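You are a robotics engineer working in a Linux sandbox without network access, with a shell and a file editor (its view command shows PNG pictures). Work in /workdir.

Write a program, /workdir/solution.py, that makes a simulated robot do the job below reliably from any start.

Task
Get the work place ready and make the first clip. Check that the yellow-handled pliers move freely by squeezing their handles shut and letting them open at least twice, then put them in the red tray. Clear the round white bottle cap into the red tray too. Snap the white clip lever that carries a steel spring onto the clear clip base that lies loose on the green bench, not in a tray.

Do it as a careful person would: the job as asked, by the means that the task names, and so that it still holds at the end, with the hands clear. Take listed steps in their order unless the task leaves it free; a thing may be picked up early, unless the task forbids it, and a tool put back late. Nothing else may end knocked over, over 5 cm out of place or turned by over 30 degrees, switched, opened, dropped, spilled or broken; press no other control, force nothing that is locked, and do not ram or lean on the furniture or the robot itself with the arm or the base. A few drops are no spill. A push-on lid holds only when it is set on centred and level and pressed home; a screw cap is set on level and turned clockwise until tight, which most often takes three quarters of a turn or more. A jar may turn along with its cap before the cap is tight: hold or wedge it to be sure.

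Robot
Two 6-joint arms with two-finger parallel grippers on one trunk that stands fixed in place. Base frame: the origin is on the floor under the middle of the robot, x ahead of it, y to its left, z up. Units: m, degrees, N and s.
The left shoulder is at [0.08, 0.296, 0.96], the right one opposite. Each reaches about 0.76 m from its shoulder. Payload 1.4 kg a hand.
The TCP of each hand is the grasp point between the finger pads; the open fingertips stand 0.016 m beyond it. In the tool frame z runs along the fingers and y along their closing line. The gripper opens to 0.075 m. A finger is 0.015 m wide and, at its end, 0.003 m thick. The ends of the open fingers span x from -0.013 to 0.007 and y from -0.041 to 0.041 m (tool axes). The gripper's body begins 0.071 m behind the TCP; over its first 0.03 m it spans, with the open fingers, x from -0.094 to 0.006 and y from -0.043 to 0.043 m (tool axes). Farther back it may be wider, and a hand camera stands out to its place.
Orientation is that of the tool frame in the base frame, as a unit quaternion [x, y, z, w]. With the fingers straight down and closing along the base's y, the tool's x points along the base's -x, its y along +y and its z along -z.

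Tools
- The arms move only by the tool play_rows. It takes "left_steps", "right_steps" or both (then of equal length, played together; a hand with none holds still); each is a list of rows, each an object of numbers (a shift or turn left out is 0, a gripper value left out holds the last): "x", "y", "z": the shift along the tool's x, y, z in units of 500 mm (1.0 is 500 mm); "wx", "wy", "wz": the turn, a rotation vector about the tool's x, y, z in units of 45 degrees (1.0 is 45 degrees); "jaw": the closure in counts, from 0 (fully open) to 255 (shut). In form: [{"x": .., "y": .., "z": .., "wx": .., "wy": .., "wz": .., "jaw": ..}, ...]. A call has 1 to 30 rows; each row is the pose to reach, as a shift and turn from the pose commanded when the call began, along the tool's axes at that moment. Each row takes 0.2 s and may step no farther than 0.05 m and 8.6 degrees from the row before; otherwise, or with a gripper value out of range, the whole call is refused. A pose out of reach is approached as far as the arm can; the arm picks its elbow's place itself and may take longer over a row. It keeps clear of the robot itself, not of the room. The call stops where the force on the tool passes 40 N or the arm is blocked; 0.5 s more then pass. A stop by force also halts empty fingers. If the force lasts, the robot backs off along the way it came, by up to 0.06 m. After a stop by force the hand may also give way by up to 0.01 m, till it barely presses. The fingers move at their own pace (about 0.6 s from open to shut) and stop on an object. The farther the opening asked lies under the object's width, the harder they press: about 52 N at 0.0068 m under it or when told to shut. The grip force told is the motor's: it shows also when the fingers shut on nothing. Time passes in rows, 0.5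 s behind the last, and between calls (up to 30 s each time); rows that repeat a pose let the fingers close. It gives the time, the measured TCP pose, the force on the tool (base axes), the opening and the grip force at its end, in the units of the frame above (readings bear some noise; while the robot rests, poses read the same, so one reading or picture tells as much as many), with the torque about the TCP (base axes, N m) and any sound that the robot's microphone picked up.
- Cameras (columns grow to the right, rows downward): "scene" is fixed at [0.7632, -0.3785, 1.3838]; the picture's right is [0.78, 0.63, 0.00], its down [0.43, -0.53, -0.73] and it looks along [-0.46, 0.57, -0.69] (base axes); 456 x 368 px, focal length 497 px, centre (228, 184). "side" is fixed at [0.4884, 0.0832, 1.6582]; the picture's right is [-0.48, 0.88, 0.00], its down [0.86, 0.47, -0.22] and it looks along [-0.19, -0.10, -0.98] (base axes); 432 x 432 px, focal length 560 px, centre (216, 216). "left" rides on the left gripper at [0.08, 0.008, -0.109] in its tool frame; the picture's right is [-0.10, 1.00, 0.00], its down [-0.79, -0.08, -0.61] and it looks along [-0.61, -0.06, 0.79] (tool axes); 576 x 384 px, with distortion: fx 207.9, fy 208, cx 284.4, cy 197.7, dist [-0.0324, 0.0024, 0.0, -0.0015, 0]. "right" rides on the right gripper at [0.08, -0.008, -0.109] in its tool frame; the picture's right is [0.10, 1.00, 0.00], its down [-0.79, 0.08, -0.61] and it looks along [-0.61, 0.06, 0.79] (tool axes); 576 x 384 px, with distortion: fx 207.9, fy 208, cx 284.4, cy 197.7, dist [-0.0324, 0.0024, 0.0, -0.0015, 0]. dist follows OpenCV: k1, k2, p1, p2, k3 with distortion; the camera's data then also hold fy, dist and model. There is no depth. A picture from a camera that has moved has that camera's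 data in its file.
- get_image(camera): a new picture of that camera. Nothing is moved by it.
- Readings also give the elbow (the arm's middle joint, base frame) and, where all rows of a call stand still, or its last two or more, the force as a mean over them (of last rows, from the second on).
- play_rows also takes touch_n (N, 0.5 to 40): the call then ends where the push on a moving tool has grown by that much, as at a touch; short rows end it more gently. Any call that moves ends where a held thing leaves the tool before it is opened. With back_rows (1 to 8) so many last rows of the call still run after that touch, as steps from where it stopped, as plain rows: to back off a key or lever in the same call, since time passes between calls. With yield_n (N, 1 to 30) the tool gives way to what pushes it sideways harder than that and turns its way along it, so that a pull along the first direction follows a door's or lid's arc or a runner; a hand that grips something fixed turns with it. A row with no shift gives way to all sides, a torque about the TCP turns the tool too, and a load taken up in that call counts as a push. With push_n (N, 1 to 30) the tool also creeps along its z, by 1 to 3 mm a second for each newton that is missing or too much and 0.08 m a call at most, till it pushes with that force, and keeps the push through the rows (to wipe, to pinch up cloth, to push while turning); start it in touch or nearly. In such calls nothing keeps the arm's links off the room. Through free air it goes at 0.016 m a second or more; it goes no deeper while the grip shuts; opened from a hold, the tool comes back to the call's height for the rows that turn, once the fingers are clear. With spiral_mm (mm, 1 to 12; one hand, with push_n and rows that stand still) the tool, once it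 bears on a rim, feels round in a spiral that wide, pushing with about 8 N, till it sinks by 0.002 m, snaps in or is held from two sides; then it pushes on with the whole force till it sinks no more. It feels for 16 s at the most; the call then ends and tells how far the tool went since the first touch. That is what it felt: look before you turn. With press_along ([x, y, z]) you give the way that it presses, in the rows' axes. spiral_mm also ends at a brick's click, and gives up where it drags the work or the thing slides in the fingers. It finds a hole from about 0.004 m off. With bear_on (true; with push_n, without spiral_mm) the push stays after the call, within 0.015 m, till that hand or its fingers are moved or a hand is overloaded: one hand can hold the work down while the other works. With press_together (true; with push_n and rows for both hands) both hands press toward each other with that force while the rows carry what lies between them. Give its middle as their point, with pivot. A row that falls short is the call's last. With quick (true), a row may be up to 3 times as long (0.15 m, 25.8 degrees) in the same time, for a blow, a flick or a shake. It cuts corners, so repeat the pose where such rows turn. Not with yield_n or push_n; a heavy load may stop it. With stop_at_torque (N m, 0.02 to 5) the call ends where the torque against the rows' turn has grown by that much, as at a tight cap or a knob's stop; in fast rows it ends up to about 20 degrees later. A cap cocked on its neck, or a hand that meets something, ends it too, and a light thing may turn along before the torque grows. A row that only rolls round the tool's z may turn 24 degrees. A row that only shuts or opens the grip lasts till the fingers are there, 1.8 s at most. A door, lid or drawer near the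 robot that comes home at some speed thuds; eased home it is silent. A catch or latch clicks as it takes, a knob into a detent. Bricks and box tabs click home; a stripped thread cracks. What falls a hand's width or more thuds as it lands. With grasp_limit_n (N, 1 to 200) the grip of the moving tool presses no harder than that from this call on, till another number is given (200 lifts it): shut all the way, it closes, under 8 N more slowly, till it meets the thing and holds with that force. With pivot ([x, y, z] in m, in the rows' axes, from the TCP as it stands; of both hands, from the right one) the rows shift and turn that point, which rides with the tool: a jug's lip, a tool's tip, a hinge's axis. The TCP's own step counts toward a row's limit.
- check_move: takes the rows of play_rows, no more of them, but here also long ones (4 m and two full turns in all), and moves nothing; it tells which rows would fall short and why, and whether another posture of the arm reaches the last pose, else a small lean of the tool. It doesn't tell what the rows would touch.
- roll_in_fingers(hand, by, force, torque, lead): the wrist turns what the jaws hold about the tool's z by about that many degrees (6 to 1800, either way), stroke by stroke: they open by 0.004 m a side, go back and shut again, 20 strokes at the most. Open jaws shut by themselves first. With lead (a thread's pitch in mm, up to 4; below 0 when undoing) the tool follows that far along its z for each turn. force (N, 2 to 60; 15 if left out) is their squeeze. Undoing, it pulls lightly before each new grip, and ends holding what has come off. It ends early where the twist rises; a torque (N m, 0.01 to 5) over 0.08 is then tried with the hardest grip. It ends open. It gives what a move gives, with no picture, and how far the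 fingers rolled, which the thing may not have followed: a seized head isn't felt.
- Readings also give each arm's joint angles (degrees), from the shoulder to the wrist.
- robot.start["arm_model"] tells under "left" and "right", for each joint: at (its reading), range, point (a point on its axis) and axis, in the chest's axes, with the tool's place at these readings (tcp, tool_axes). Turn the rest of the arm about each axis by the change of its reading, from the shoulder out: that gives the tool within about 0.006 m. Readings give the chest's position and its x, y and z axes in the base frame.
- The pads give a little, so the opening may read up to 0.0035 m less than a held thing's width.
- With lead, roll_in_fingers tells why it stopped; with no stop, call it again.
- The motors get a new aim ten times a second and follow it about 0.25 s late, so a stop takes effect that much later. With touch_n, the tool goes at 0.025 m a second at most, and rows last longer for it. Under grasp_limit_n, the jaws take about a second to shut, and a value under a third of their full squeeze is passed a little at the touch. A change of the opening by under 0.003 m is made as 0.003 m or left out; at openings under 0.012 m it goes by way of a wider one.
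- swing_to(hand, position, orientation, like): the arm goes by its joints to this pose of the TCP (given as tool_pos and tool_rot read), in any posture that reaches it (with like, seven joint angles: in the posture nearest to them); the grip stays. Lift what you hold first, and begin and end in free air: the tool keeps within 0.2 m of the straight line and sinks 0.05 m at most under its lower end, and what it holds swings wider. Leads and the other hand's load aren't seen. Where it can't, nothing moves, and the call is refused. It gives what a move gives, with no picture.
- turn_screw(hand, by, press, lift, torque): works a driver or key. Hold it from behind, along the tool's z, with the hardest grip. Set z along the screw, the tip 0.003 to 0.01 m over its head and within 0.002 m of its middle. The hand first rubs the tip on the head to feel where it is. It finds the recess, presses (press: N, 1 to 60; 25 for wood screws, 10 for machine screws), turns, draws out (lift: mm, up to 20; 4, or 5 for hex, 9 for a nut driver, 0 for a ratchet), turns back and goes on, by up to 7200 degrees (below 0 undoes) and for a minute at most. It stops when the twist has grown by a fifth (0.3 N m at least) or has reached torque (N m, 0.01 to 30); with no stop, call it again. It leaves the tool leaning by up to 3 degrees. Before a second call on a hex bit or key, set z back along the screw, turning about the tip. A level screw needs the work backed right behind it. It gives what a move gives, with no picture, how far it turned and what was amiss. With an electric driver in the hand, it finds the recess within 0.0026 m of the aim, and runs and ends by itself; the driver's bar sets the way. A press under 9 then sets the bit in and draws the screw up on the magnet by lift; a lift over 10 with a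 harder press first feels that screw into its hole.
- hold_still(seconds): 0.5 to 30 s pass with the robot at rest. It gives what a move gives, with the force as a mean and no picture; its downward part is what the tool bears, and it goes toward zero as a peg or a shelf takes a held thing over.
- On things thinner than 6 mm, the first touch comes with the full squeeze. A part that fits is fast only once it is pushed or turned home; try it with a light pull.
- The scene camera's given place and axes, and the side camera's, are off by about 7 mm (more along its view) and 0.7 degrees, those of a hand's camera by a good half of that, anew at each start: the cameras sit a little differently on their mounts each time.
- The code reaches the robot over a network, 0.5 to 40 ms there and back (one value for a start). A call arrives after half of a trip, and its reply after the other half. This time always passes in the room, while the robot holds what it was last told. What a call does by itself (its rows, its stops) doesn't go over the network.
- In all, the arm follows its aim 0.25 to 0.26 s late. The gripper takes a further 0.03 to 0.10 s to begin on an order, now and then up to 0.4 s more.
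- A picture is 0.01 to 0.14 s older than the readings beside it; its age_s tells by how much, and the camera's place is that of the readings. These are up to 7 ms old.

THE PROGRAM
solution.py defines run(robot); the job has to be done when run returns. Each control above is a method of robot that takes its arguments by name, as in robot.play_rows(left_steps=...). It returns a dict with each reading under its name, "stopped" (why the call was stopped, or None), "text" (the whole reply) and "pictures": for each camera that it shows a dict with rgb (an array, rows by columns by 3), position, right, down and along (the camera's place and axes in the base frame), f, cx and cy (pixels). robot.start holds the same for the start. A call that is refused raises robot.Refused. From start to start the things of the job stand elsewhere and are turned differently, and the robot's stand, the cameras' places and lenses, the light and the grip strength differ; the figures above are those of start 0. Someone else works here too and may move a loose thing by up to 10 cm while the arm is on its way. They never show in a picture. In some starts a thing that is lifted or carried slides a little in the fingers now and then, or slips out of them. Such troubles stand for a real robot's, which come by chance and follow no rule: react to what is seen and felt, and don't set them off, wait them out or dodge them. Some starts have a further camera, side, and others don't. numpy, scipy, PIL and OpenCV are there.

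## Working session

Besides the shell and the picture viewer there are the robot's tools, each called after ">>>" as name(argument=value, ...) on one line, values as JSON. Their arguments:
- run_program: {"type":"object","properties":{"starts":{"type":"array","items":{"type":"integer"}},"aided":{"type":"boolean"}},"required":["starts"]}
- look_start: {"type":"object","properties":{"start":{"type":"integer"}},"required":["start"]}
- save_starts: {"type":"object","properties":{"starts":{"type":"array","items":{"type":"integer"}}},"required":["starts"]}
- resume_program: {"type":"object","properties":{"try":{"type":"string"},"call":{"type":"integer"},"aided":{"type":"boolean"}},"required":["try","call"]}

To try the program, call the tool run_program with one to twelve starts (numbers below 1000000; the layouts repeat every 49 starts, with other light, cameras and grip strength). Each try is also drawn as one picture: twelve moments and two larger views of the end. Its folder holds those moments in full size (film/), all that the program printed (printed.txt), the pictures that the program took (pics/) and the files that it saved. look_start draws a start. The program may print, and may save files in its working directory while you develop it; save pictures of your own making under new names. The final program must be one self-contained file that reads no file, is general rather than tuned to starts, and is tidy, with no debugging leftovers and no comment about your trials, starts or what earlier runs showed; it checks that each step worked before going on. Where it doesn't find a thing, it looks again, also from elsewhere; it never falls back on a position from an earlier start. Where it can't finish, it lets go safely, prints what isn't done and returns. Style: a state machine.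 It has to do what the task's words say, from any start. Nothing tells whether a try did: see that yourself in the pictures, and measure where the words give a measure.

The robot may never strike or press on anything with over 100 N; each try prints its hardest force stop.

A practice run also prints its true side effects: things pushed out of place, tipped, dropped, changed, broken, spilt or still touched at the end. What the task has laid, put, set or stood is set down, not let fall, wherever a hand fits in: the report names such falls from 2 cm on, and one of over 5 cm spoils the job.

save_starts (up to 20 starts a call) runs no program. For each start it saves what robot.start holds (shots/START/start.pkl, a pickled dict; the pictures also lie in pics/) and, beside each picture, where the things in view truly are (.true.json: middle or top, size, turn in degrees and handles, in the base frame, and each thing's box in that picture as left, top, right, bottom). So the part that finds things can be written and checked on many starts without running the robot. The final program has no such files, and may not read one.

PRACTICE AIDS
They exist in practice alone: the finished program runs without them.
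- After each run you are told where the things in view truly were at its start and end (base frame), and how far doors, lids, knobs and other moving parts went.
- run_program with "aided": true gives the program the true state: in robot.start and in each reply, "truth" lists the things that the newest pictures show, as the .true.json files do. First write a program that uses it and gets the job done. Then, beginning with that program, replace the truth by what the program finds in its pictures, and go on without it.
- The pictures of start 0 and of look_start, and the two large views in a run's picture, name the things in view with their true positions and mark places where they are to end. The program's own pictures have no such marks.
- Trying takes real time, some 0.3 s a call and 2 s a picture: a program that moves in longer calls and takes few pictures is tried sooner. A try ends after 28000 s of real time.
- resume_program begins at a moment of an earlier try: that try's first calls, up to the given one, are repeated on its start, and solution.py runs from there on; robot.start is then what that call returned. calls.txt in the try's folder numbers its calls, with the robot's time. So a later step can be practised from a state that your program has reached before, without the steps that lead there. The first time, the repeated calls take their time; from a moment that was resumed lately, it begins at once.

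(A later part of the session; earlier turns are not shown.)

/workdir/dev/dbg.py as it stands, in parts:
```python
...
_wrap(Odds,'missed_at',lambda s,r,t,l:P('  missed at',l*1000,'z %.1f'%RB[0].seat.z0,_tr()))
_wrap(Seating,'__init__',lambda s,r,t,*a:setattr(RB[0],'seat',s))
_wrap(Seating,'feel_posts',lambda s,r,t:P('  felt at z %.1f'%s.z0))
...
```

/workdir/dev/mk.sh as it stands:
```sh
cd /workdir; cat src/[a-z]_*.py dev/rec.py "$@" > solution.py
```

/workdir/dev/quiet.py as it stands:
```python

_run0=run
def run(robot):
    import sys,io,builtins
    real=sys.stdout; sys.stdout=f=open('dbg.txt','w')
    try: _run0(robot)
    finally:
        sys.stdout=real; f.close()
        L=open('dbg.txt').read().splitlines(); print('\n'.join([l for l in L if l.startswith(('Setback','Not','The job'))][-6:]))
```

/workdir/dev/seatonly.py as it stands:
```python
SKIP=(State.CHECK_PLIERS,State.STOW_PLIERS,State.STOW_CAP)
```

>>> run_program(starts=[56,59,61,44,19,52,55,58], aided=true)

```text
start 56: the program crashed; ended at 67 s after 46 calls; force stops 0; side effects: lever is still touched; picture: runs/046_start56/film.png
truly, at the start (base frame, m): pliers handle middle [0.379, 0.03, 0.755], turned to -0.0 degrees (shut 0.0, open 18.0); long-nose pliers middle [0.359, 0.015, 0.755], turned -40.0 degrees; reject tray top [0.532, -0.086, 0.754], turned 78.0 degrees; white bottle cap middle [0.59, 0.049, 0.755], turned -42.0 degrees; clear clip base middle [0.471, 0.084, 0.753], turned -139.0 degrees; red reject tray middle [0.532, -0.086, 0.764], turned 78.0 degrees; sprung white clip lever middle [0.486, 0.161, 0.754], turned -135.0 degrees; press lever middle [0.347, 0.531, 0.911], turned to -0.0 degrees (shut 0.0, open 42.0)
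truly, at the end (base frame, m): pliers handle middle [0.379, 0.03, 0.755], turned to -0.0 degrees (shut 0.0, open 18.0); long-nose pliers middle [0.359, 0.015, 0.755], turned -40.0 degrees; reject tray top [0.532, -0.086, 0.754], turned 78.0 degrees; white bottle cap middle [0.59, 0.049, 0.755], turned -42.0 degrees; clear clip base middle [0.471, 0.084, 0.753], turned -139.0 degrees; steel clip spring middle [0.492, 0.164, 0.771], turned -135.0 degrees; sprung white clip lever middle [0.488, 0.161, 0.77], turned -135.0 degrees; clip thumb lever middle [0.672, 0.073, 0.758], turned to -0.0 degrees (shut 0.0, open 8.0); finished spring clip middle [0.707, 0.105, 0.757], turned -132.0 degrees; clip thumb lever middle [0.709, 0.107, 0.758], turned to -0.0 degrees (shut 0.0, open 8.0); small blue basket middle [0.619, 0.371, 0.801], turned 151.0 degrees; clip thumb lever middle [0.706, 0.039, 0.758], turned to -0.0 degrees (shut 0.0, open 8.0); finished spring clip middle [0.704, 0.037, 0.757], turned -127.0 degrees; red reject tray middle [0.532, -0.086, 0.764], turned 78.0 degrees; yellow parts tray middle [0.723, 0.059, 0.759], turned 135.0 degrees; finished spring clip middle [0.739, 0.073, 0.757], turned -138.0 degrees
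truly, parts that move: pliers handle turns from 0 (shut) to 18 (open) degrees: -0 at the start, -0 to -0 on the way, -0 at the end; press lever turns from 0 (shut) to 42 (open) degrees: -0 at the start, -0 to -0 on the way, -0 at the end; clip thumb lever turns from 0 (shut) to 8 (open) degrees: -0 at the start, -0 to -0 on the way, -0 at the end; clip thumb lever turns from 0 (shut) to 8 (open) degrees: -0 at the start, -0 to -0 on the way, -0 at the end; clip thumb lever turns from 0 (shut) to 8 (open) degrees: -0 at the start, -0 to -0 on the way, -0 at the end; clip thumb lever turns from 0 (shut) to 8 (open) degrees: -0 at the start, -0 to -0 on the way, -0 at the end; clip thumb lever turns from 0 (shut) to 8 (open) degrees: -0 at the start, -0 to -0 on the way, -0 at the end; clip thumb lever turns from 0 (shut) to 8 (open) degrees: -0 at the start, -0 to -0 on the way, -0 at the end

Traceback (most recent call last):
  File "solution.py", line 1774, in run
    try: _run0(robot)
         ~~~~~^^^^^^^
  File "solution.py", line 1759, in run
    job.run()
    ~~~~~~~^^
  File "solution.py", line 1612, in run
    action()
    ~~~~~~^^
  File "solution.py", line 1664, in make_clip
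    seating = Seating(arm, self.eyes, picky=self.setbacks[State.MAKE_CLIP] < 3)
  File "solution.py", line 1713, in new
    t=_time.process_time(); r=old(self,*a,**k); after(self,r,_time.process_time()-t,*a,**k); return r
                                                ~~~~~^^^^^^^^^^^^^^^^^^^^^^^^^^^^^^^^^^^^^^
TypeError: <lambda>() got an unexpected keyword argument 'picky'

start 59: the program crashed; ended at 120 s after 86 calls; force stops 0; side effects: lever is still touched; picture: runs/046_start59/film.png
truly, at the start (base frame, m): pliers handle middle [0.347, 0.058, 0.755], turned to -0.0 degrees (shut 0.0, open 18.0); long-nose pliers middle [0.364, 0.077, 0.755], turned 152.0 degrees; reject tray top [0.481, -0.088, 0.754], turned -48.0 degrees; white bottle cap middle [0.616, -0.063, 0.755], turned -118.0 degrees; clear clip base middle [0.492, 0.011, 0.753], turned -35.0 degrees; sprung white clip lever middle [0.451, 0.126, 0.754], turned -135.0 degrees; red reject tray middle [0.481, -0.088, 0.764], turned -48.0 degrees; press lever middle [0.312, 0.496, 0.911], turned to -0.0 degrees (shut 0.0, open 42.0); small blue basket middle [0.583, 0.336, 0.801], turned 151.0 degrees; clip thumb lever middle [0.637, 0.038, 0.758], turned to -0.0 degrees (shut 0.0, open 8.0); finished spring clip middle [0.634, 0.037, 0.757], turned -159.0 degrees; clip thumb lever middle [0.671, 0.004, 0.758], turned to -0.0 degrees (shut 0.0, open 8.0); spring press middle [0.316, 0.5, 0.789], turned 135.0 degrees; finished spring clip middle [0.669, 0.002, 0.757], turned -127.0 degrees; clip thumb lever middle [0.673, 0.072, 0.758], turned to -0.0 degrees (shut 0.0, open 8.0); finished spring clip middle [0.671, 0.07, 0.757], turned -132.0 degrees
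truly, at the end (base frame, m): pliers handle middle [0.347, 0.058, 0.755], turned to -0.0 degrees (shut 0.0, open 18.0); long-nose pliers middle [0.364, 0.077, 0.755], turned 152.0 degrees; reject tray top [0.481, -0.088, 0.754], turned -48.0 degrees; white bottle cap middle [0.616, -0.063, 0.755], turned -118.0 degrees; clear clip base middle [0.341, 0.001, 0.753], turned -148.0 degrees; steel clip spring middle [0.454, 0.13, 0.771], turned -134.0 degrees; sprung white clip lever middle [0.45, 0.127, 0.771], turned -134.0 degrees; finished spring clip middle [0.634, 0.037, 0.757], turned -159.0 degrees; clip thumb lever middle [0.637, 0.038, 0.758], turned to -0.0 degrees (shut 0.0, open 8.0); red reject tray middle [0.481, -0.088, 0.764], turned -48.0 degrees; finished spring clip middle [0.671, 0.07, 0.757], turned -132.0 degrees; clip thumb lever middle [0.673, 0.072, 0.758], turned to -0.0 degrees (shut 0.0, open 8.0); small blue basket middle [0.583, 0.336, 0.801], turned 151.0 degrees; clip thumb lever middle [0.671, 0.004, 0.758], turned to -0.0 degrees (shut 0.0, open 8.0); finished spring clip middle [0.669, 0.002, 0.757], turned -127.0 degrees; yellow parts tray middle [0.688, 0.023, 0.759], turned 135.0 degrees
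truly, parts that move: pliers handle turns from 0 (shut) to 18 (open) degrees: -0 at the start, -0 to -0 on the way, -0 at the end; press lever turns from 0 (shut) to 42 (open) degrees: -0 at the start, -0 to -0 on the way, -0 at the end; clip thumb lever turns from 0 (shut) to 8 (open) degrees: -0 at the start, -0 to -0 on the way, -0 at the end; clip thumb lever turns from 0 (shut) to 8 (open) degrees: -0 at the start, -0 to -0 on the way, -0 at the end; clip thumb lever turns from 0 (shut) to 8 (open) degrees: -0 at the start, -0 to -0 on the way, -0 at the end; clip thumb lever turns from 0 (shut) to 8 (open) degrees: -0 at the start, -0 to -0 on the way, -0 at the end; clip thumb lever turns from 0 (shut) to 8 (open) degrees: -0 at the start, -0 to -0 on the way, -0 at the end

Traceback (most recent call last):
  File "solution.py", line 1774, in run
    try: _run0(robot)
         ~~~~~^^^^^^^
  File "solution.py", line 1759, in run
    job.run()
    ~~~~~~~^^
  File "solution.py", line 1612, in run
    action()
    ~~~~~~^^
  File "solution.py", line 1664, in make_clip
    seating = Seating(arm, self.eyes, picky=self.setbacks[State.MAKE_CLIP] < 3)
  File "solution.py", line 1713, in new
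    t=_time.process_time(); r=old(self,*a,**k); after(self,r,_time.process_time()-t,*a,**k); return r
                                                ~~~~~^^^^^^^^^^^^^^^^^^^^^^^^^^^^^^^^^^^^^^
TypeError: <lambda>() got an unexpected keyword argument 'picky'

start 61: the program crashed; ended at 141 s after 90 calls; force stops 0; side effects: lever is still touched; picture: runs/046_start61/film.png
truly, at the start (base frame, m): pliers handle middle [0.393, 0.017, 0.755], turned to -0.0 degrees (shut 0.0, open 18.0); long-nose pliers middle [0.375, -0.001, 0.755], turned -31.0 degrees; reject tray top [0.51, -0.087, 0.754], turned -106.0 degrees; white bottle cap middle [0.559, -0.177, 0.755], turned 159.0 degrees; clear clip base middle [0.444, 0.022, 0.753], turned 159.0 degrees; sprung white clip lever middle [0.416, 0.09, 0.754], turned -135.0 degrees; red reject tray middle [0.51, -0.087, 0.764], turned -106.0 degrees; press lever middle [0.277, 0.461, 0.911], turned to -0.0 degrees (shut 0.0, open 42.0); small blue basket middle [0.548, 0.301, 0.801], turned 151.0 degrees; clip thumb lever middle [0.601, 0.003, 0.758], turned to -0.0 degrees (shut 0.0, open 8.0); finished spring clip middle [0.599, 0.001, 0.757], turned -159.0 degrees
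truly, at the end (base frame, m): pliers handle middle [0.393, 0.017, 0.755], turned to -0.0 degrees (shut 0.0, open 18.0); long-nose pliers middle [0.375, -0.001, 0.755], turned -31.0 degrees; reject tray top [0.51, -0.087, 0.754], turned -106.0 degrees; white bottle cap middle [0.559, -0.177, 0.755], turned 159.0 degrees; clear clip base middle [0.323, -0.023, 0.753], turned 30.0 degrees; steel clip spring middle [0.42, 0.094, 0.771], turned -136.0 degrees; sprung white clip lever middle [0.416, 0.09, 0.771], turned -136.0 degrees; red reject tray middle [0.51, -0.087, 0.764], turned -106.0 degrees; finished spring clip middle [0.599, 0.001, 0.757], turned -159.0 degrees; clip thumb lever middle [0.601, 0.003, 0.758], turned to -0.0 degrees (shut 0.0, open 8.0); finished spring clip middle [0.636, 0.034, 0.757], turned -132.0 degrees; clip thumb lever middle [0.638, 0.036, 0.758], turned to -0.0 degrees (shut 0.0, open 8.0); small blue basket middle [0.548, 0.301, 0.801], turned 151.0 degrees; clip thumb lever middle [0.635, -0.031, 0.758], turned to -0.0 degrees (shut 0.0, open 8.0); finished spring clip middle [0.634, -0.034, 0.757], turned -127.0 degrees; yellow parts tray middle [0.653, -0.012, 0.759], turned 135.0 degrees
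truly, parts that move: pliers handle turns from 0 (shut) to 18 (open) degrees: -0 at the start, -0 to -0 on the way, -0 at the end; press lever turns from 0 (shut) to 42 (open) degrees: -0 at the start, -0 to -0 on the way, -0 at the end; clip thumb lever turns from 0 (shut) to 8 (open) degrees: -0 at the start, -0 to -0 on the way, -0 at the end; clip thumb lever turns from 0 (shut) to 8 (open) degrees: -0 at the start, -0 to -0 on the way, -0 at the end; clip thumb lever turns from 0 (shut) to 8 (open) degrees: -0 at the start, -0 to -0 on the way, -0 at the end; clip thumb lever turns from 0 (shut) to 8 (open) degrees: -0 at the start, -0 to -0 on the way, -0 at the end; clip thumb lever turns from 0 (shut) to 8 (open) degrees: -0 at the start, -0 to -0 on the way, -0 at the end; clip thumb lever turns from 0 (shut) to 8 (open) degrees: -0 at the start, -0 to -0 on the way, -0 at the end
Setback in snapping the lever onto the base: the base is not where it was
Traceback (most recent call last):
  File "solution.py", line 1774, in run
    try: _run0(robot)
         ~~~~~^^^^^^^
  File "solution.py", line 1759, in run
    job.run()
    ~~~~~~~^^
  File "solution.py", line 1612, in run
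    action()
    ~~~~~~^^
  File "solution.py", line 1664, in make_clip
    seating = Seating(arm, self.eyes, picky=self.setbacks[State.MAKE_CLIP] < 3)
  File "solution.py", line 1713, in new
    t=_time.process_time(); r=old(self,*a,**k); after(self,r,_time.process_time()-t,*a,**k); return r
                                                ~~~~~^^^^^^^^^^^^^^^^^^^^^^^^^^^^^^^^^^^^^^
TypeError: <lambda>() got an unexpected keyword argument 'picky'

start 44: the program crashed; ended at 124 s after 94 calls; force stops 0; side effects: lever is still touched; picture: runs/046_start44/film.png
truly, at the start (base frame, m): pliers handle middle [0.375, 0.084, 0.755], turned to -0.0 degrees (shut 0.0, open 18.0); long-nose pliers middle [0.35, 0.089, 0.755], turned -87.0 degrees; reject tray top [0.409, -0.148, 0.754], turned -21.0 degrees; white bottle cap middle [0.526, 0.095, 0.755], turned 147.0 degrees; clear clip base middle [0.56, 0.021, 0.753], turned -114.0 degrees; red reject tray middle [0.409, -0.148, 0.764], turned -21.0 degrees; sprung white clip lever middle [0.558, 0.12, 0.754], turned -180.0 degrees; clip thumb lever middle [0.627, -0.073, 0.758], turned to -0.0 degrees (shut 0.0, open 8.0); clip thumb lever middle [0.627, -0.121, 0.758], turned to -0.0 degrees (shut 0.0, open 8.0); clip thumb lever middle [0.627, -0.164, 0.758], turned to -0.0 degrees (shut 0.0, open 8.0); yellow parts tray middle [0.653, -0.12, 0.759], turned 90.0 degrees
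truly, at the end (base frame, m): pliers handle middle [0.375, 0.084, 0.755], turned to -0.0 degrees (shut 0.0, open 18.0); long-nose pliers middle [0.35, 0.089, 0.755], turned -87.0 degrees; reject tray top [0.409, -0.148, 0.754], turned -21.0 degrees; white bottle cap middle [0.526, 0.095, 0.755], turned 147.0 degrees; clear clip base middle [0.445, 0.1, 0.753], turned 175.0 degrees; steel clip spring middle [0.561, 0.121, 0.769], turned 180.0 degrees; sprung white clip lever middle [0.556, 0.121, 0.769], turned 180.0 degrees; clip thumb lever middle [0.627, -0.073, 0.758], turned to -0.0 degrees (shut 0.0, open 8.0); finished spring clip middle [0.674, -0.076, 0.757], turned -177.0 degrees; clip thumb lever middle [0.677, -0.075, 0.758], turned to -0.0 degrees (shut 0.0, open 8.0); small blue basket middle [0.8, 0.175, 0.801], turned 106.0 degrees; clip thumb lever middle [0.627, -0.121, 0.758], turned to -0.0 degrees (shut 0.0, open 8.0); finished spring clip middle [0.624, -0.122, 0.757], turned -172.0 degrees; yellow parts tray middle [0.653, -0.12, 0.759], turned 90.0 degrees; finished spring clip middle [0.674, -0.12, 0.757], turned 177.0 degrees; clip thumb lever middle [0.677, -0.121, 0.758], turned to -0.0 degrees (shut 0.0, open 8.0)
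truly, parts that move: pliers handle turns from 0 (shut) to 18 (open) degrees: -0 at the start, -0 to -0 on the way, -0 at the end; clip thumb lever turns from 0 (shut) to 8 (open) degrees: -0 at the start, -0 to -0 on the way, -0 at the end; clip thumb lever turns from 0 (shut) to 8 (open) degrees: -0 at the start, -0 to -0 on the way, -0 at the end; clip thumb lever turns from 0 (shut) to 8 (open) degrees: -0 at the start, -0 to -0 on the way, -0 at the end; clip thumb lever turns from 0 (shut) to 8 (open) degrees: -0 at the start, -0 to -0 on the way, -0 at the end; clip thumb lever turns from 0 (shut) to 8 (open) degrees: -0 at the start, -0 to -0 on the way, -0 at the end; clip thumb lever turns from 0 (shut) to 8 (open) degrees: -0 at the start, -0 to -0 on the way, -0 at the end; clip thumb lever turns from 0 (shut) to 8 (open) degrees: -0 at the start, -0 to -0 on the way, -0 at the end

Traceback (most recent call last):
  File "solution.py", line 1774, in run
    try: _run0(robot)
         ~~~~~^^^^^^^
  File "solution.py", line 1759, in run
    job.run()
    ~~~~~~~^^
  File "solution.py", line 1612, in run
    action()
    ~~~~~~^^
  File "solution.py", line 1664, in make_clip
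    seating = Seating(arm, self.eyes, picky=self.setbacks[State.MAKE_CLIP] < 3)
  File "solution.py", line 1713, in new
    t=_time.process_time(); r=old(self,*a,**k); after(self,r,_time.process_time()-t,*a,**k); return r
                                                ~~~~~^^^^^^^^^^^^^^^^^^^^^^^^^^^^^^^^^^^^^^
TypeError: <lambda>() got an unexpected keyword argument 'picky'

start 19: the program crashed; ended at 113 s after 71 calls; force stops 0; side effects: lever is still touched; picture: runs/046_start19/film.png
truly, at the start (base frame, m): pliers handle middle [0.407, 0.108, 0.755], turned to -0.0 degrees (shut 0.0, open 18.0); long-nose pliers middle [0.407, 0.082, 0.755], turned 14.0 degrees; reject tray top [0.596, -0.086, 0.754], turned 123.0 degrees; white bottle cap middle [0.628, 0.003, 0.755], turned -43.0 degrees; clear clip base middle [0.584, 0.05, 0.753], turned 17.0 degrees; sprung white clip lever middle [0.486, 0.161, 0.754], turned -135.0 degrees; press lever middle [0.347, 0.531, 0.911], turned to -0.0 degrees (shut 0.0, open 42.0); red reject tray middle [0.596, -0.086, 0.764], turned 123.0 degrees; spring press middle [0.352, 0.536, 0.789], turned 135.0 degrees
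truly, at the end (base frame, m): pliers handle middle [0.407, 0.108, 0.755], turned to -0.0 degrees (shut 0.0, open 18.0); long-nose pliers middle [0.407, 0.082, 0.755], turned 14.0 degrees; reject tray top [0.596, -0.086, 0.754], turned 123.0 degrees; white bottle cap middle [0.628, 0.003, 0.755], turned -43.0 degrees; clear clip base middle [0.396, 0.028, 0.753], turned -116.0 degrees; steel clip spring middle [0.489, 0.165, 0.771], turned -134.0 degrees; sprung white clip lever middle [0.485, 0.161, 0.771], turned -134.0 degrees; clip thumb lever middle [0.672, 0.073, 0.758], turned to -0.0 degrees (shut 0.0, open 8.0); finished spring clip middle [0.707, 0.105, 0.757], turned -132.0 degrees; clip thumb lever middle [0.709, 0.107, 0.758], turned to -0.0 degrees (shut 0.0, open 8.0); small blue basket middle [0.619, 0.371, 0.801], turned 151.0 degrees; clip thumb lever middle [0.706, 0.039, 0.758], turned to -0.0 degrees (shut 0.0, open 8.0); finished spring clip middle [0.704, 0.037, 0.757], turned -127.0 degrees; yellow parts tray middle [0.723, 0.059, 0.759], turned 135.0 degrees; finished spring clip middle [0.739, 0.073, 0.757], turned -138.0 degrees; clip thumb lever middle [0.741, 0.075, 0.758], turned to -0.0 degrees (shut 0.0, open 8.0)
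truly, parts that move: pliers handle turns from 0 (shut) to 18 (open) degrees: -0 at the start, -0 to -0 on the way, -0 at the end; press lever turns from 0 (shut) to 42 (open) degrees: -0 at the start, -0 to -0 on the way, -0 at the end; clip thumb lever turns from 0 (shut) to 8 (open) degrees: -0 at the start, -0 to -0 on the way, -0 at the end; clip thumb lever turns from 0 (shut) to 8 (open) degrees: -0 at the start, -0 to -0 on the way, -0 at the end; clip thumb lever turns from 0 (shut) to 8 (open) degrees: -0 at the start, -0 to -0 on the way, -0 at the end; clip thumb lever turns from 0 (shut) to 8 (open) degrees: -0 at the start, -0 to -0 on the way, -0 at the end; clip thumb lever turns from 0 (shut) to 8 (open) degrees: -0 at the start, -0 to -0 on the way, -0 at the end

Traceback (most recent call last):
  File "solution.py", line 1774, in run
    try: _run0(robot)
         ~~~~~^^^^^^^
  File "solution.py", line 1759, in run
    job.run()
    ~~~~~~~^^
  File "solution.py", line 1612, in run
    action()
    ~~~~~~^^
  File "solution.py", line 1664, in make_clip
    seating = Seating(arm, self.eyes, picky=self.setbacks[State.MAKE_CLIP] < 3)
  File "solution.py", line 1713, in new
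    t=_time.process_time(); r=old(self,*a,**k); after(self,r,_time.process_time()-t,*a,**k); return r
                                                ~~~~~^^^^^^^^^^^^^^^^^^^^^^^^^^^^^^^^^^^^^^
TypeError: <lambda>() got an unexpected keyword argument 'picky'

start 52: the program crashed; ended at 70 s after 46 calls; force stops 0; side effects: lever is still touched; picture: runs/046_start52/film.png
truly, at the start (base frame, m): pliers handle middle [0.347, 0.143, 0.755], turned to -0.0 degrees (shut 0.0, open 18.0); long-nose pliers middle [0.325, 0.157, 0.755], turned -109.0 degrees; reject tray top [0.491, -0.026, 0.754], turned -140.0 degrees; white bottle cap middle [0.576, -0.099, 0.755], turned -50.0 degrees; clear clip base middle [0.419, 0.057, 0.753], turned 157.0 degrees; sprung white clip lever middle [0.416, 0.161, 0.754], turned -135.0 degrees; red reject tray middle [0.491, -0.026, 0.764], turned -140.0 degrees; press lever middle [0.277, 0.531, 0.911], turned to -0.0 degrees (shut 0.0, open 42.0); small blue basket middle [0.548, 0.371, 0.801], turned 151.0 degrees; clip thumb lever middle [0.601, 0.073, 0.758], turned to -0.0 degrees (shut 0.0, open 8.0); clip thumb lever middle [0.635, 0.039, 0.758], turned to -0.0 degrees (shut 0.0, open 8.0); clip thumb lever middle [0.638, 0.107, 0.758], turned to -0.0 degrees (shut 0.0, open 8.0); clip thumb lever middle [0.666, 0.009, 0.758], turned to -0.0 degrees (shut 0.0, open 8.0); spring press middle [0.281, 0.536, 0.789], turned 135.0 degrees; yellow parts tray middle [0.653, 0.059, 0.759], turned 135.0 degrees
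truly, at the end (base frame, m): pliers handle middle [0.347, 0.143, 0.755], turned to -0.0 degrees (shut 0.0, open 18.0); long-nose pliers middle [0.325, 0.157, 0.755], turned -109.0 degrees; reject tray top [0.491, -0.026, 0.754], turned -140.0 degrees; white bottle cap middle [0.576, -0.099, 0.755], turned -50.0 degrees; clear clip base middle [0.419, 0.057, 0.753], turned 157.0 degrees; steel clip spring middle [0.421, 0.164, 0.771], turned -135.0 degrees; sprung white clip lever middle [0.417, 0.161, 0.771], turned -135.0 degrees; red reject tray middle [0.491, -0.026, 0.764], turned -140.0 degrees; clip thumb lever middle [0.601, 0.073, 0.758], turned to -0.0 degrees (shut 0.0, open 8.0); finished spring clip middle [0.636, 0.105, 0.757], turned -132.0 degrees; clip thumb lever middle [0.638, 0.107, 0.758], turned to -0.0 degrees (shut 0.0, open 8.0); small blue basket middle [0.548, 0.371, 0.801], turned 151.0 degrees; clip thumb lever middle [0.635, 0.039, 0.758], turned to -0.0 degrees (shut 0.0, open 8.0); finished spring clip middle [0.634, 0.037, 0.757], turned -127.0 degrees; yellow parts tray middle [0.653, 0.059, 0.759], turned 135.0 degrees; finished spring clip middle [0.668, 0.073, 0.757], turned -138.0 degrees
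truly, parts that move: pliers handle turns from 0 (shut) to 18 (open) degrees: -0 at the start, -0 to -0 on the way, -0 at the end; press lever turns from 0 (shut) to 42 (open) degrees: -0 at the start, -0 to -0 on the way, -0 at the end; clip thumb lever turns from 0 (shut) to 8 (open) degrees: -0 at the start, -0 to -0 on the way, -0 at the end; clip thumb lever turns from 0 (shut) to 8 (open) degrees: -0 at the start, -0 to -0 on the way, -0 at the end; clip thumb lever turns from 0 (shut) to 8 (open) degrees: -0 at the start, -0 to -0 on the way, -0 at the end; clip thumb lever turns from 0 (shut) to 8 (open) degrees: -0 at the start, -0 to -0 on the way, -0 at the end; clip thumb lever turns from 0 (shut) to 8 (open) degrees: -0 at the start, -0 to -0 on the way, -0 at the end; clip thumb lever turns from 0 (shut) to 8 (open) degrees: -0 at the start, -0 to -0 on the way, -0 at the end

Traceback (most recent call last):
  File "solution.py", line 1774, in run
    try: _run0(robot)
         ~~~~~^^^^^^^
  File "solution.py", line 1759, in run
    job.run()
    ~~~~~~~^^
  File "solution.py", line 1612, in run
    action()
    ~~~~~~^^
  File "solution.py", line 1664, in make_clip
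    seating = Seating(arm, self.eyes, picky=self.setbacks[State.MAKE_CLIP] < 3)
  File "solution.py", line 1713, in new
    t=_time.process_time(); r=old(self,*a,**k); after(self,r,_time.process_time()-t,*a,**k); return r
                                                ~~~~~^^^^^^^^^^^^^^^^^^^^^^^^^^^^^^^^^^^^^^
TypeError: <lambda>() got an unexpected keyword argument 'picky'

start 55: the program crashed; ended at 144 s after 90 calls; force stops 0; side effects: lever is still touched; picture: runs/046_start55/film.png
truly, at the start (base frame, m): pliers handle middle [0.44, -0.047, 0.755], turned to -0.0 degrees (shut 0.0, open 18.0); long-nose pliers middle [0.425, -0.026, 0.755], turned -131.0 degrees; reject tray top [0.564, -0.206, 0.754], turned 151.0 degrees; white bottle cap middle [0.596, -0.091, 0.755], turned -43.0 degrees; clear clip base middle [0.511, 0.016, 0.753], turned 58.0 degrees; sprung white clip lever middle [0.416, 0.09, 0.754], turned -135.0 degrees; red reject tray middle [0.564, -0.206, 0.764], turned 151.0 degrees; clip thumb lever middle [0.601, 0.003, 0.758], turned to -0.0 degrees (shut 0.0, open 8.0); small blue basket middle [0.548, 0.301, 0.801], turned 151.0 degrees; clip thumb lever middle [0.635, -0.031, 0.758], turned to -0.0 degrees (shut 0.0, open 8.0); clip thumb lever middle [0.666, -0.062, 0.758], turned to -0.0 degrees (shut 0.0, open 8.0); clip thumb lever middle [0.638, 0.036, 0.758], turned to -0.0 degrees (shut 0.0, open 8.0); finished spring clip middle [0.665, -0.064, 0.757], turned -99.0 degrees; finished spring clip middle [0.636, 0.034, 0.757], turned -132.0 degrees; yellow parts tray middle [0.653, -0.012, 0.759], turned 135.0 degrees; spring press middle [0.281, 0.465, 0.789], turned 135.0 degrees
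truly, at the end (base frame, m): pliers handle middle [0.44, -0.047, 0.755], turned to -0.0 degrees (shut 0.0, open 18.0); long-nose pliers middle [0.425, -0.026, 0.755], turned -131.0 degrees; reject tray top [0.564, -0.206, 0.754], turned 151.0 degrees; white bottle cap middle [0.596, -0.091, 0.755], turned -43.0 degrees; clear clip base middle [0.401, 0.025, 0.753], turned 60.0 degrees; steel clip spring middle [0.42, 0.094, 0.772], turned -135.0 degrees; sprung white clip lever middle [0.416, 0.09, 0.771], turned -135.0 degrees; clip thumb lever middle [0.601, 0.003, 0.758], turned to -0.0 degrees (shut 0.0, open 8.0); finished spring clip middle [0.636, 0.034, 0.757], turned -132.0 degrees; clip thumb lever middle [0.638, 0.036, 0.758], turned to -0.0 degrees (shut 0.0, open 8.0); small blue basket middle [0.548, 0.301, 0.801], turned 151.0 degrees; clip thumb lever middle [0.635, -0.031, 0.758], turned to -0.0 degrees (shut 0.0, open 8.0); finished spring clip middle [0.634, -0.034, 0.757], turned -127.0 degrees; yellow parts tray middle [0.653, -0.012, 0.759], turned 135.0 degrees; finished spring clip middle [0.668, 0.003, 0.757], turned -138.0 degrees; clip thumb lever middle [0.67, 0.004, 0.758], turned to -0.0 degrees (shut 0.0, open 8.0)
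truly, parts that move: pliers handle turns from 0 (shut) to 18 (open) degrees: -0 at the start, -0 to -0 on the way, -0 at the end; clip thumb lever turns from 0 (shut) to 8 (open) degrees: -0 at the start, -0 to -0 on the way, -0 at the end; clip thumb lever turns from 0 (shut) to 8 (open) degrees: -0 at the start, -0 to -0 on the way, -0 at the end; clip thumb lever turns from 0 (shut) to 8 (open) degrees: -0 at the start, -0 to -0 on the way, -0 at the end; clip thumb lever turns from 0 (shut) to 8 (open) degrees: -0 at the start, -0 to -0 on the way, -0 at the end; clip thumb lever turns from 0 (shut) to 8 (open) degrees: -0 at the start, -0 to -0 on the way, -0 at the end; press lever turns from 0 (shut) to 42 (open) degrees: -0 at the start, -0 to -0 on the way, -0 at the end
Setback in snapping the lever onto the base: the base is not where it was
Traceback (most recent call last):
  File "solution.py", line 1774, in run
    try: _run0(robot)
         ~~~~~^^^^^^^
  File "solution.py", line 1759, in run
    job.run()
    ~~~~~~~^^
  File "solution.py", line 1612, in run
    action()
    ~~~~~~^^
  File "solution.py", line 1664, in make_clip
    seating = Seating(arm, self.eyes, picky=self.setbacks[State.MAKE_CLIP] < 3)
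  File "solution.py", line 1713, in new
    t=_time.process_time(); r=old(self,*a,**k); after(self,r,_time.process_time()-t,*a,**k); return r
                                                ~~~~~^^^^^^^^^^^^^^^^^^^^^^^^^^^^^^^^^^^^^^
TypeError: <lambda>() got an unexpected keyword argument 'picky'

start 58: the program crashed; ended at 130 s after 84 calls; force stops 0; side effects: lever is still touched; picture: runs/046_start58/film.png
truly, at the start (base frame, m): pliers handle middle [0.386, -0.004, 0.755], turned to -0.0 degrees (shut 0.0, open 18.0); long-nose pliers middle [0.411, -0.012, 0.755], turned 85.0 degrees; reject tray top [0.515, -0.115, 0.754], turned -48.0 degrees; white bottle cap middle [0.641, -0.088, 0.755], turned 46.0 degrees; clear clip base middle [0.502, 0.037, 0.753], turned -132.0 degrees; sprung white clip lever middle [0.451, 0.126, 0.754], turned -135.0 degrees; red reject tray middle [0.515, -0.115, 0.764], turned -48.0 degrees; press lever middle [0.312, 0.496, 0.911], turned to -0.0 degrees (shut 0.0, open 42.0); small blue basket middle [0.583, 0.336, 0.801], turned 151.0 degrees; spring press middle [0.316, 0.5, 0.789], turned 135.0 degrees; clip thumb lever middle [0.637, 0.038, 0.758], turned to -0.0 degrees (shut 0.0, open 8.0)
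truly, at the end (base frame, m): pliers handle middle [0.386, -0.004, 0.755], turned to -0.0 degrees (shut 0.0, open 18.0); long-nose pliers middle [0.411, -0.012, 0.755], turned 85.0 degrees; reject tray top [0.515, -0.115, 0.754], turned -48.0 degrees; white bottle cap middle [0.641, -0.088, 0.755], turned 46.0 degrees; clear clip base middle [0.364, 0.108, 0.753], turned 60.0 degrees; steel clip spring middle [0.456, 0.129, 0.77], turned -135.0 degrees; sprung white clip lever middle [0.452, 0.125, 0.77], turned -135.0 degrees; clip thumb lever middle [0.637, 0.038, 0.758], turned to -0.0 degrees (shut 0.0, open 8.0); finished spring clip middle [0.671, 0.07, 0.757], turned -132.0 degrees; clip thumb lever middle [0.673, 0.072, 0.758], turned to -0.0 degrees (shut 0.0, open 8.0); small blue basket middle [0.583, 0.336, 0.801], turned 151.0 degrees; red reject tray middle [0.515, -0.115, 0.764], turned -48.0 degrees; clip thumb lever middle [0.671, 0.004, 0.758], turned to -0.0 degrees (shut 0.0, open 8.0); finished spring clip middle [0.669, 0.002, 0.757], turned -127.0 degrees; yellow parts tray middle [0.688, 0.023, 0.759], turned 135.0 degrees; finished spring clip middle [0.703, 0.038, 0.757], turned -138.0 degrees
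truly, parts that move: pliers handle turns from 0 (shut) to 18 (open) degrees: -0 at the start, -0 to -0 on the way, -0 at the end; press lever turns from 0 (shut) to 42 (open) degrees: -0 at the start, -0 to -0 on the way, -0 at the end; clip thumb lever turns from 0 (shut) to 8 (open) degrees: -0 at the start, -0 to -0 on the way, -0 at the end; clip thumb lever turns from 0 (shut) to 8 (open) degrees: -0 at the start, -0 to -0 on the way, -0 at the end; clip thumb lever turns from 0 (shut) to 8 (open) degrees: -0 at the start, -0 to -0 on the way, -0 at the end; clip thumb lever turns from 0 (shut) to 8 (open) degrees: -0 at the start, -0 to -0 on the way, -0 at the end; clip thumb lever turns from 0 (shut) to 8 (open) degrees: -0 at the start, -0 to -0 on the way, -0 at the end; clip thumb lever turns from 0 (shut) to 8 (open) degrees: -0 at the start, -0 to -0 on the way, -0 at the end
Setback in snapping the lever onto the base: the base is not where it was
Traceback (most recent call last):
  File "solution.py", line 1774, in run
    try: _run0(robot)
         ~~~~~^^^^^^^
  File "solution.py", line 1759, in run
    job.run()
    ~~~~~~~^^
  File "solution.py", line 1612, in run
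    action()
    ~~~~~~^^
  File "solution.py", line 1664, in make_clip
    seating = Seating(arm, self.eyes, picky=self.setbacks[State.MAKE_CLIP] < 3)
  File "solution.py", line 1713, in new
    t=_time.process_time(); r=old(self,*a,**k); after(self,r,_time.process_time()-t,*a,**k); return r
                                                ~~~~~^^^^^^^^^^^^^^^^^^^^^^^^^^^^^^^^^^^^^^
TypeError: <lambda>() got an unexpected keyword argument 'picky'
```

```bash
cd /workdir && rm -rf runs/046_* && sed -i "s/lambda s,r,t,\*a:setattr(RB\[0\],'seat',s)/lambda s,r,t,*a,**k:setattr(RB[0],'seat',s)/" dev/dbg.py && sh dev/mk.sh dev/dbg.py dev/quiet.py dev/seatonly.py && grep -c "'seat',s" solution.py
```

```text
1
```

>>> run_program(starts=[56,52], aided=true)

```text
start 56: the program ran to its end; ended at 177 s after 243 calls; force stops 0; side effects: none; picture: runs/047_start56/film.png
truly, at the start (base frame, m): pliers handle middle [0.379, 0.03, 0.755], turned to -0.0 degrees (shut 0.0, open 18.0); long-nose pliers middle [0.359, 0.015, 0.755], turned -40.0 degrees; reject tray top [0.532, -0.086, 0.754], turned 78.0 degrees; white bottle cap middle [0.59, 0.049, 0.755], turned -42.0 degrees; clear clip base middle [0.471, 0.084, 0.753], turned -139.0 degrees; red reject tray middle [0.532, -0.086, 0.764], turned 78.0 degrees; sprung white clip lever middle [0.486, 0.161, 0.754], turned -135.0 degrees; press lever middle [0.347, 0.531, 0.911], turned to -0.0 degrees (shut 0.0, open 42.0)
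truly, at the end (base frame, m): pliers handle middle [0.379, 0.03, 0.755], turned to -0.0 degrees (shut 0.0, open 18.0); long-nose pliers middle [0.359, 0.015, 0.755], turned -40.0 degrees; reject tray top [0.532, -0.086, 0.754], turned 78.0 degrees; white bottle cap middle [0.59, 0.049, 0.755], turned -42.0 degrees; clear clip base middle [0.482, 0.082, 0.753], turned -135.0 degrees; press lever middle [0.347, 0.531, 0.911], turned to -0.0 degrees (shut 0.0, open 42.0); spring press middle [0.352, 0.536, 0.789], turned 135.0 degrees; small blue basket middle [0.619, 0.371, 0.801], turned 151.0 degrees
truly, parts that move: pliers handle turns from 0 (shut) to 18 (open) degrees: -0 at the start, -0 to -0 on the way, -0 at the end; press lever turns from 0 (shut) to 42 (open) degrees: -0 at the start, -0 to -0 on the way, -0 at the end; clip thumb lever turns from 0 (shut) to 8 (open) degrees: -0 at the start, -0 to -0 on the way, -0 at the end; clip thumb lever turns from 0 (shut) to 8 (open) degrees: -0 at the start, -0 to -0 on the way, -0 at the end; clip thumb lever turns from 0 (shut) to 8 (open) degrees: -0 at the start, -0 to -0 on the way, -0 at the end; clip thumb lever turns from 0 (shut) to 8 (open) degrees: -0 at the start, -0 to -0 on the way, -0 at the end; clip thumb lever turns from 0 (shut) to 8 (open) degrees: -0 at the start, -0 to -0 on the way, -0 at the end; clip thumb lever turns from 0 (shut) to 8 (open) degrees: -0 at the start, -0 to -0 on the way, -0 at the end
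The job is done.

start 52: the program ran to its end; ended at 558 s after 841 calls; force stops 0; side effects: none; picture: runs/047_start52/film.png
truly, at the start (base frame, m): pliers handle middle [0.347, 0.143, 0.755], turned to -0.0 degrees (shut 0.0, open 18.0); long-nose pliers middle [0.325, 0.157, 0.755], turned -109.0 degrees; reject tray top [0.491, -0.026, 0.754], turned -140.0 degrees; white bottle cap middle [0.576, -0.099, 0.755], turned -50.0 degrees; clear clip base middle [0.419, 0.057, 0.753], turned 157.0 degrees; sprung white clip lever middle [0.416, 0.161, 0.754], turned -135.0 degrees; red reject tray middle [0.491, -0.026, 0.764], turned -140.0 degrees; press lever middle [0.277, 0.531, 0.911], turned to -0.0 degrees (shut 0.0, open 42.0); small blue basket middle [0.548, 0.371, 0.801], turned 151.0 degrees; clip thumb lever middle [0.601, 0.073, 0.758], turned to -0.0 degrees (shut 0.0, open 8.0); clip thumb lever middle [0.635, 0.039, 0.758], turned to -0.0 degrees (shut 0.0, open 8.0); clip thumb lever middle [0.638, 0.107, 0.758], turned to -0.0 degrees (shut 0.0, open 8.0); clip thumb lever middle [0.666, 0.009, 0.758], turned to -0.0 degrees (shut 0.0, open 8.0); spring press middle [0.281, 0.536, 0.789], turned 135.0 degrees; yellow parts tray middle [0.653, 0.059, 0.759], turned 135.0 degrees
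truly, at the end (base frame, m): pliers handle middle [0.298, 0.125, 0.755], turned to -0.0 degrees (shut 0.0, open 18.0); long-nose pliers middle [0.273, 0.118, 0.755], turned -60.0 degrees; reject tray top [0.491, -0.026, 0.754], turned -140.0 degrees; white bottle cap middle [0.576, -0.099, 0.755], turned -50.0 degrees; clear clip base middle [0.359, 0.023, 0.753], turned 150.0 degrees; press lever middle [0.277, 0.531, 0.911], turned to -0.0 degrees (shut 0.0, open 42.0); small blue basket middle [0.548, 0.371, 0.801], turned 151.0 degrees; spring press middle [0.281, 0.536, 0.789], turned 135.0 degrees
truly, parts that move: pliers handle turns from 0 (shut) to 18 (open) degrees: -0 at the start, -0 to -0 on the way, -0 at the end; press lever turns from 0 (shut) to 42 (open) degrees: -0 at the start, -0 to -0 on the way, -0 at the end; clip thumb lever turns from 0 (shut) to 8 (open) degrees: -0 at the start, -0 to -0 on the way, -0 at the end; clip thumb lever turns from 0 (shut) to 8 (open) degrees: -0 at the start, -0 to -0 on the way, -0 at the end; clip thumb lever turns from 0 (shut) to 8 (open) degrees: -0 at the start, -0 to -0 on the way, -0 at the end; clip thumb lever turns from 0 (shut) to 8 (open) degrees: -0 at the start, -0 to -0 on the way, -0 at the end; clip thumb lever turns from 0 (shut) to 8 (open) degrees: -0 at the start, -0 to -0 on the way, -0 at the end; clip thumb lever turns from 0 (shut) to 8 (open) degrees: -0 at the start, -0 to -0 on the way, -0 at the end
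Setback in snapping the lever onto the base: the posts did not enter the lever's notches
Setback in snapping the lever onto the base: the lever is not where it was
The job is done.
```

```bash
cd /workdir && grep -v lined runs/047_start56/dbg.txt | cut -c1-130; echo; grep -v lined runs/047_start52/dbg.txt | cut -c1-130
```

```text
[16] survey 12s ['tray [-5. -2.] 0', 'pliers [-6. -3.] -2', 'cap [-6. -1.] 0', 'base [-7. -3.] 0', 'lever [-7. -2.] 1']
[16] choose lever left ease 5.8 face 0 lean 23 bank 0
[16] choose base left ease 9.1 face 0 lean 10 bank 0
[28]   lowered True -1.6 above, Fz 6.7
[36] reached lever miss [-0.48 -0.31 -0.25] q [-21.  44.  92.  31.  20.  63.]
[39] took lever gap 14.3 held [ 7.36  0.   13.74]
[43]   tilt [-0.1   0.59]
[44] behind gap 14.2 held [ 9.39  0.09 13.74] q [-26.  52.  75.  47.   8.  65.] T [ 1. -2.  6.] -2 1|0
[50]     sinks 4: 6.8 -> 3.7 Fz 1.3
[51]     sinks 4: 3.7 -> 3.4 Fz 2.6
[52]     sinks 7: 3.4 -> 2.9 Fz 4.8
[53]   felt at z 2.9
[59]   missed at [-1.19 -0.45] z 3.9 T [-1. -0.  4.] -1 1|1
[80]   missed at [ 0.21 -1.85] z 3.8 T [ 0. -2.  4.] -1 1|2
[93]   missed at [-0.23 -0.74] z 3.9 T [-0. -0.  4.] -3 1|2
[99]   tilt [1.45 2.93]
[100] behind gap 14.2 held [ 9.9   0.27 13.74] q [-25.  52.  74.  48.   8.  68.] T [-2. -1.  6.] 0 1|0
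[112]   missed at [-0.9   0.21] z 3.8 T [-2.  1.  4.] 0 1|0
[119]   missed at [-0.78  0.32] z 3.8 T [-1. -0.  4.] 0 1|1
[126]   missed at [-0.66  0.41] z 3.8 T [-1.  1.  4.] 0 1|0
[130]   tilt [0.75 3.39]
[131] behind gap 14.2 held [ 9.79  0.36 13.74] q [-26.  52.  75.  47.   8.  67.] T [-1. -3.  6.] -2 1|0
[155]   missed at [-0.32  0.14] z 3.8 T [-1.  1.  4.] -2 1|0
[164]   missed at [-0.2  0.3] z 4.2 T [-1.  1.  4.] -2 1|1
[179]   missed at [-0.1  -0.45] z 3.6 T [-0.  0.  4.] -2 1|1
[183]   tilt [0.82 2.45]
[184] behind gap 14.2 held [ 9.74  0.28 13.74] q [-26.  52.  75.  48.   8.  70.] T [-1. -2.  6.] 0 1|0
[196]   missed at [-0.08  0.94] z 3.6 T [-1.  1.  3.] 0 1|2
[223]   IN [0.03 1.24 1.92]
[229]     press 5 z 1.0 Fz 4.9 gap 14.3 
[230]     press 9 z -0.2 Fz 9.0 gap 14.3 
[231]     press 13 z -1.8 Fz 13.7 gap 14.3 
[232]     press 16 z -4.0 Fz 15.3 gap 14.3 heard: snap
[233]     press 1 z -0.2 Fz 4.2 gap 14.3 heard: snap
[235] pull True [1.14 1.18 0.  ] T [-0.  0. -1.] 1 3|3 base z 759.0
[238]   lowered True -0.4 above, Fz 5.8
The job is done.

[16] survey 13s ['tray [-5.  3.] 0', 'pliers [-5. -0.] -3', 'cap [-6.  4.] 0', 'base [-6.  2.] 1', 'lever [-7.  2.] 0']
[16] choose lever left ease 2.4 face 0 lean 23 bank 0
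[16] choose base left ease 12.0 face 0 lean 10 bank 0
[27]   lowered True -2.7 above, Fz 5.0
[33] reached lever miss [-0.33 -0.38 -0.46] q [-24.  33. 112.  24.  19.  74.]
[36] took lever gap 14.6 held [ 7.14  0.   13.62]
[40]   tilt [ 0.22 -1.53]
[41] behind gap 14.6 held [ 7.89  0.6  13.62] q [-33.  46.  86.  36.  -1.  17.] T [ 2. -0.  5.] -5 2|0
[49]     sinks 4: 7.2 -> 5.2 Fz 2.9
[50]     sinks 4: 5.2 -> 3.8 Fz 2.8
[51]     sinks 4: 3.8 -> 3.9 Fz 3.2
[52]     sinks 7: 3.9 -> 3.4 Fz 4.4
[53]   felt at z 3.4
[61]   missed at [-1.3 -0.2] z 4.4 T [-2.  0.  3.] -5 2|0
[82]   missed at [-1.49 -0.85] z 3.9 T [-1.  1.  4.] -8 2|1
[105]   missed at [-1.02 -0.03] z 3.7 T [-1.  2.  4.] -9 2|1
[111]   tilt [-0.55  0.  ]
[112] behind gap 14.3 held [ 8.08  0.55 13.62] q [-33.  45.  88.  35.  -1.  21.] T [ 2. -1.  8.] -4 2|0
[140]   missed at [-0.76  0.16] z 4.2 T [1. 0. 4.] -4 2|0
[151]   missed at [-1.06 -1.2 ] z 3.3 T [-0.  0.  3.] -6 2|4
[179]   missed at [-1.96  0.39] z 3.8 T [-2.  2.  4.] -8 3|2
[185]   tilt [-0.11  1.27]
[186] behind gap 14.3 held [ 8.14  0.48 13.62] q [-32.  44.  90.  34.   0.  25.] T [-0. -4.  7.] -3 2|0
[202]   missed at [-1.03 -0.13] z 4.1 T [-0.  0.  3.] -4 3|1
[215]   missed at [-0.89  0.01] z 3.7 T [-1.  1.  4.] -6 3|2
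[228]   missed at [-0.41 -0.43] z 3.4 T [-0.  2.  4.] -9 3|2
[234]   tilt [-1.16  0.91]
[235] behind gap 14.3 held [ 8.31  0.36 13.62] q [-32.  44.  91.  34.   1.  31.] T [ 0. -2.  7.] -4 2|0
[241]   missed at [-0.77  0.31] z 3.5 T [-0.  1.  3.] -4 2|1
[252]   missed at [-0.87  0.19] z 4.2 T [-0.  1.  4.] -6 3|1
[259]   missed at [-0.9   0.64] z 3.8 T [-0.  2.  4.] -7 3|1
[265]   tilt [-1.22  0.22]
[266] behind gap 14.3 held [ 8.32  0.17 13.62] q [-32.  43.  92.  35.   2.  35.] T [-0. -3.  8.] -3 2|0
[276]   missed at [-0.73 -0.24] z 3.9 T [-0. -0.  3.] -4 2|0
[283]   missed at [-0.85  0.42] z 3.5 T [-1.  1.  4.] -5 3|1
[288]   missed at [-1.52  0.31] z 4.0 T [-1.  1.  4.] -5 2|1
[294]   tilt [-1.04  0.65]
[295] behind gap 14.3 held [ 8.36  0.17 13.62] q [-32.  43.  92.  34.   2.  38.] T [-0. -3.  8.] -2 2|0
[311]   missed at [-0.68  0.61] z 3.8 T [-1.  1.  3.] -4 3|0
[324]   missed at [-0.26  0.03] z 3.5 T [-0.  1.  4.] -6 3|1
[333]   missed at [-0.57  0.29] z 4.3 T [-1.  1.  4.] -6 3|1
[339]   tilt [-0.12 -0.14]
[340] behind gap 14.3 held [ 8.32  0.1  13.62] q [-32.  42.  93.  34.   3.  42.] T [-2. -4.  7.] -2 2|0
[360]   missed at [-0.45 -0.5 ] z 3.6 T [-0.  0.  3.] -5 3|0
[371]   missed at [-0.39 -0.08] z 3.5 T [-1.  1.  4.] -6 3|1
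[384]   missed at [-1.26  0.97] z 4.1 T [-1.  3.  4.] -8 3|1
[390]   tilt [-0.16  0.95]
[391] behind gap 14.3 held [ 7.98  0.08 13.62] q [-32.  42.  94.  35.   3.  48.] T [-2. -2.  8.] -2 2|0
[409]   missed at [-0.61 -0.42] z 3.7 T [-0.  1.  3.] -6 3|0
[422]   missed at [-0.62  0.15] z 3.7 T [0. 2. 4.] -7 3|1
[435]   missed at [-0.49 -0.14] z 3.7 T [0. 2. 4.] -8 4|1
[443]   tilt [0.08 0.65]
[444] behind gap 14.3 held [ 7.96  0.05 13.62] q [-33.  41.  96.  34.   4.  54.] T [ 1. -2.  7.] -4 3|0
[466]   missed at [-0.59  1.27] z 3.7 T [-1. -0.  3.] 4 3|1
[481]   missed at [-0.8   0.75] z 3.3 T [-1. -0.  4.] 4 3|1
[490]   missed at [-0.66  1.04] z 4.1 T [-0. -0.  3.] 4 3|0
[496]   tilt [-0.82  1.74]
[497] behind gap 14.3 held [ 7.83  0.07 13.62] q [-34.  41.  96.  34.   4.  52.] T [ 2. -1.  7.] -1 3|0
[512]   missed at [-0.95  0.43] z 4.8 T [-0.  1.  5.] -2 2|0
[524]   missed at [-0.86  0.44] z 4.7 T [-0.  1.  4.] -2 2|0
[545]   missed at [-0.18 -0.16] z 4.2 T [1. 0. 4.] -2 2|0
Setback in snapping the lever onto the base: the posts did not enter the lever's notches
[559] set down lever
[559] choose lever left ease 11.1 face 0 lean 23 bank 0
[559] choose base left ease 12.0 face 0 lean 10 bank 0
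[569]   lowered True -0.5 above, Fz 3.7
Setback in snapping the lever onto the base: the lever is not where it was
[578] found lever [-9.  3.] 1 True
[578] choose lever right ease 11.1 face 0 lean 23 bank 0
[578] relay 1.3s base left ease 11.4 face 0 lean 10 bank 0 goal [350.  25.] 150
[589]   lowered True -0.6 above, Fz 5.2
[597] reached base miss [-0.93  1.02 -1.02] q [-34.  41.  99.  30.   5.  53.]
[600] took base gap 13.8 held [ 7.03  0.   15.75]
[606]   lowered True 0.2 above, Fz 4.2
[609] set down base
[612] confirmed base [-11.   3.] -1 true z,tilt 753.0 0
[612] choose base right ease 12.0 face 0 lean 10 bank 0
[624]   lowered True -1.6 above, Fz 4.6
[633] reached lever miss [-0.07  0.07 -0.31] q [ 41.  50.  82.  25.  -5. -10.]
[636] took lever gap 14.3 held [ 7.89  0.   13.44]
[640]   tilt [-1.56 -0.  ]
[641] behind gap 14.3 held [ 8.6   0.19 13.44] q [ 43.  49.  81.  49.  -9. -71.] T [-0.  3.  5.] -1 3|0
[651]     sinks 4: 7.5 -> 6.1 Fz 2.3
[652]     sinks 4: 6.1 -> 5.6 Fz 3.2
[653]     sinks 7: 5.6 -> 5.6 Fz 4.0
[658]   felt at z 5.6
[672]   missed at [-0.81 -1.15] z 4.0 T [-1. -1.  4.] -1 2|0
[686]   missed at [-1.09 -0.56] z 4.2 T [-0. -1.  4.] 0 2|1
[695]   missed at [-0.74  0.08] z 3.7 T [-1.  0.  4.] 0 2|1
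[703]   tilt [-1.48 -0.15]
[704] behind gap 14.3 held [ 8.71  0.21 13.44] q [ 43.  49.  81.  50.  -9. -72.] T [-2.  3.  6.] 0 3|0
[724]   missed at [-0.93 -0.64] z 4.1 T [-1.  0.  4.] -1 3|0
[739]   missed at [-0.74 -0.8 ] z 3.6 T [-1. -1.  4.] -1 3|1
[746]   missed at [-0.6  -0.63] z 4.2 T [-1. -1.  4.] -1 3|1
[754]   tilt [-1.27 -0.61]
[755] behind gap 14.3 held [ 8.66  0.18 13.44] q [ 43.  49.  81.  50.  -9. -72.] T [-2.  2.  7.] -1 3|0
[782]   missed at [-0.6   0.32] z 4.1 T [-0.  2.  4.] -1 3|0
[807]   missed at [-0.61  0.01] z 3.7 T [-1.  0.  4.] 0 3|0
[823]   IN [-0.06  0.38  1.77]
[829]     press 5 z 1.6 Fz 5.1 gap 14.3 
[830]     press 9 z 0.8 Fz 8.9 gap 14.3 
[831]     press 13 z -0.8 Fz 12.1 gap 14.3 heard: snap
[832]     press 1 z 0.9 Fz 2.7 gap 14.3 heard: snap
[834] pull True [ 0.12 -0.39  0.  ] T [-1.  0.  0.] -1 3|3 base z 761.0
[836]   lowered True -0.5 above, Fz 3.8
The job is done.
```

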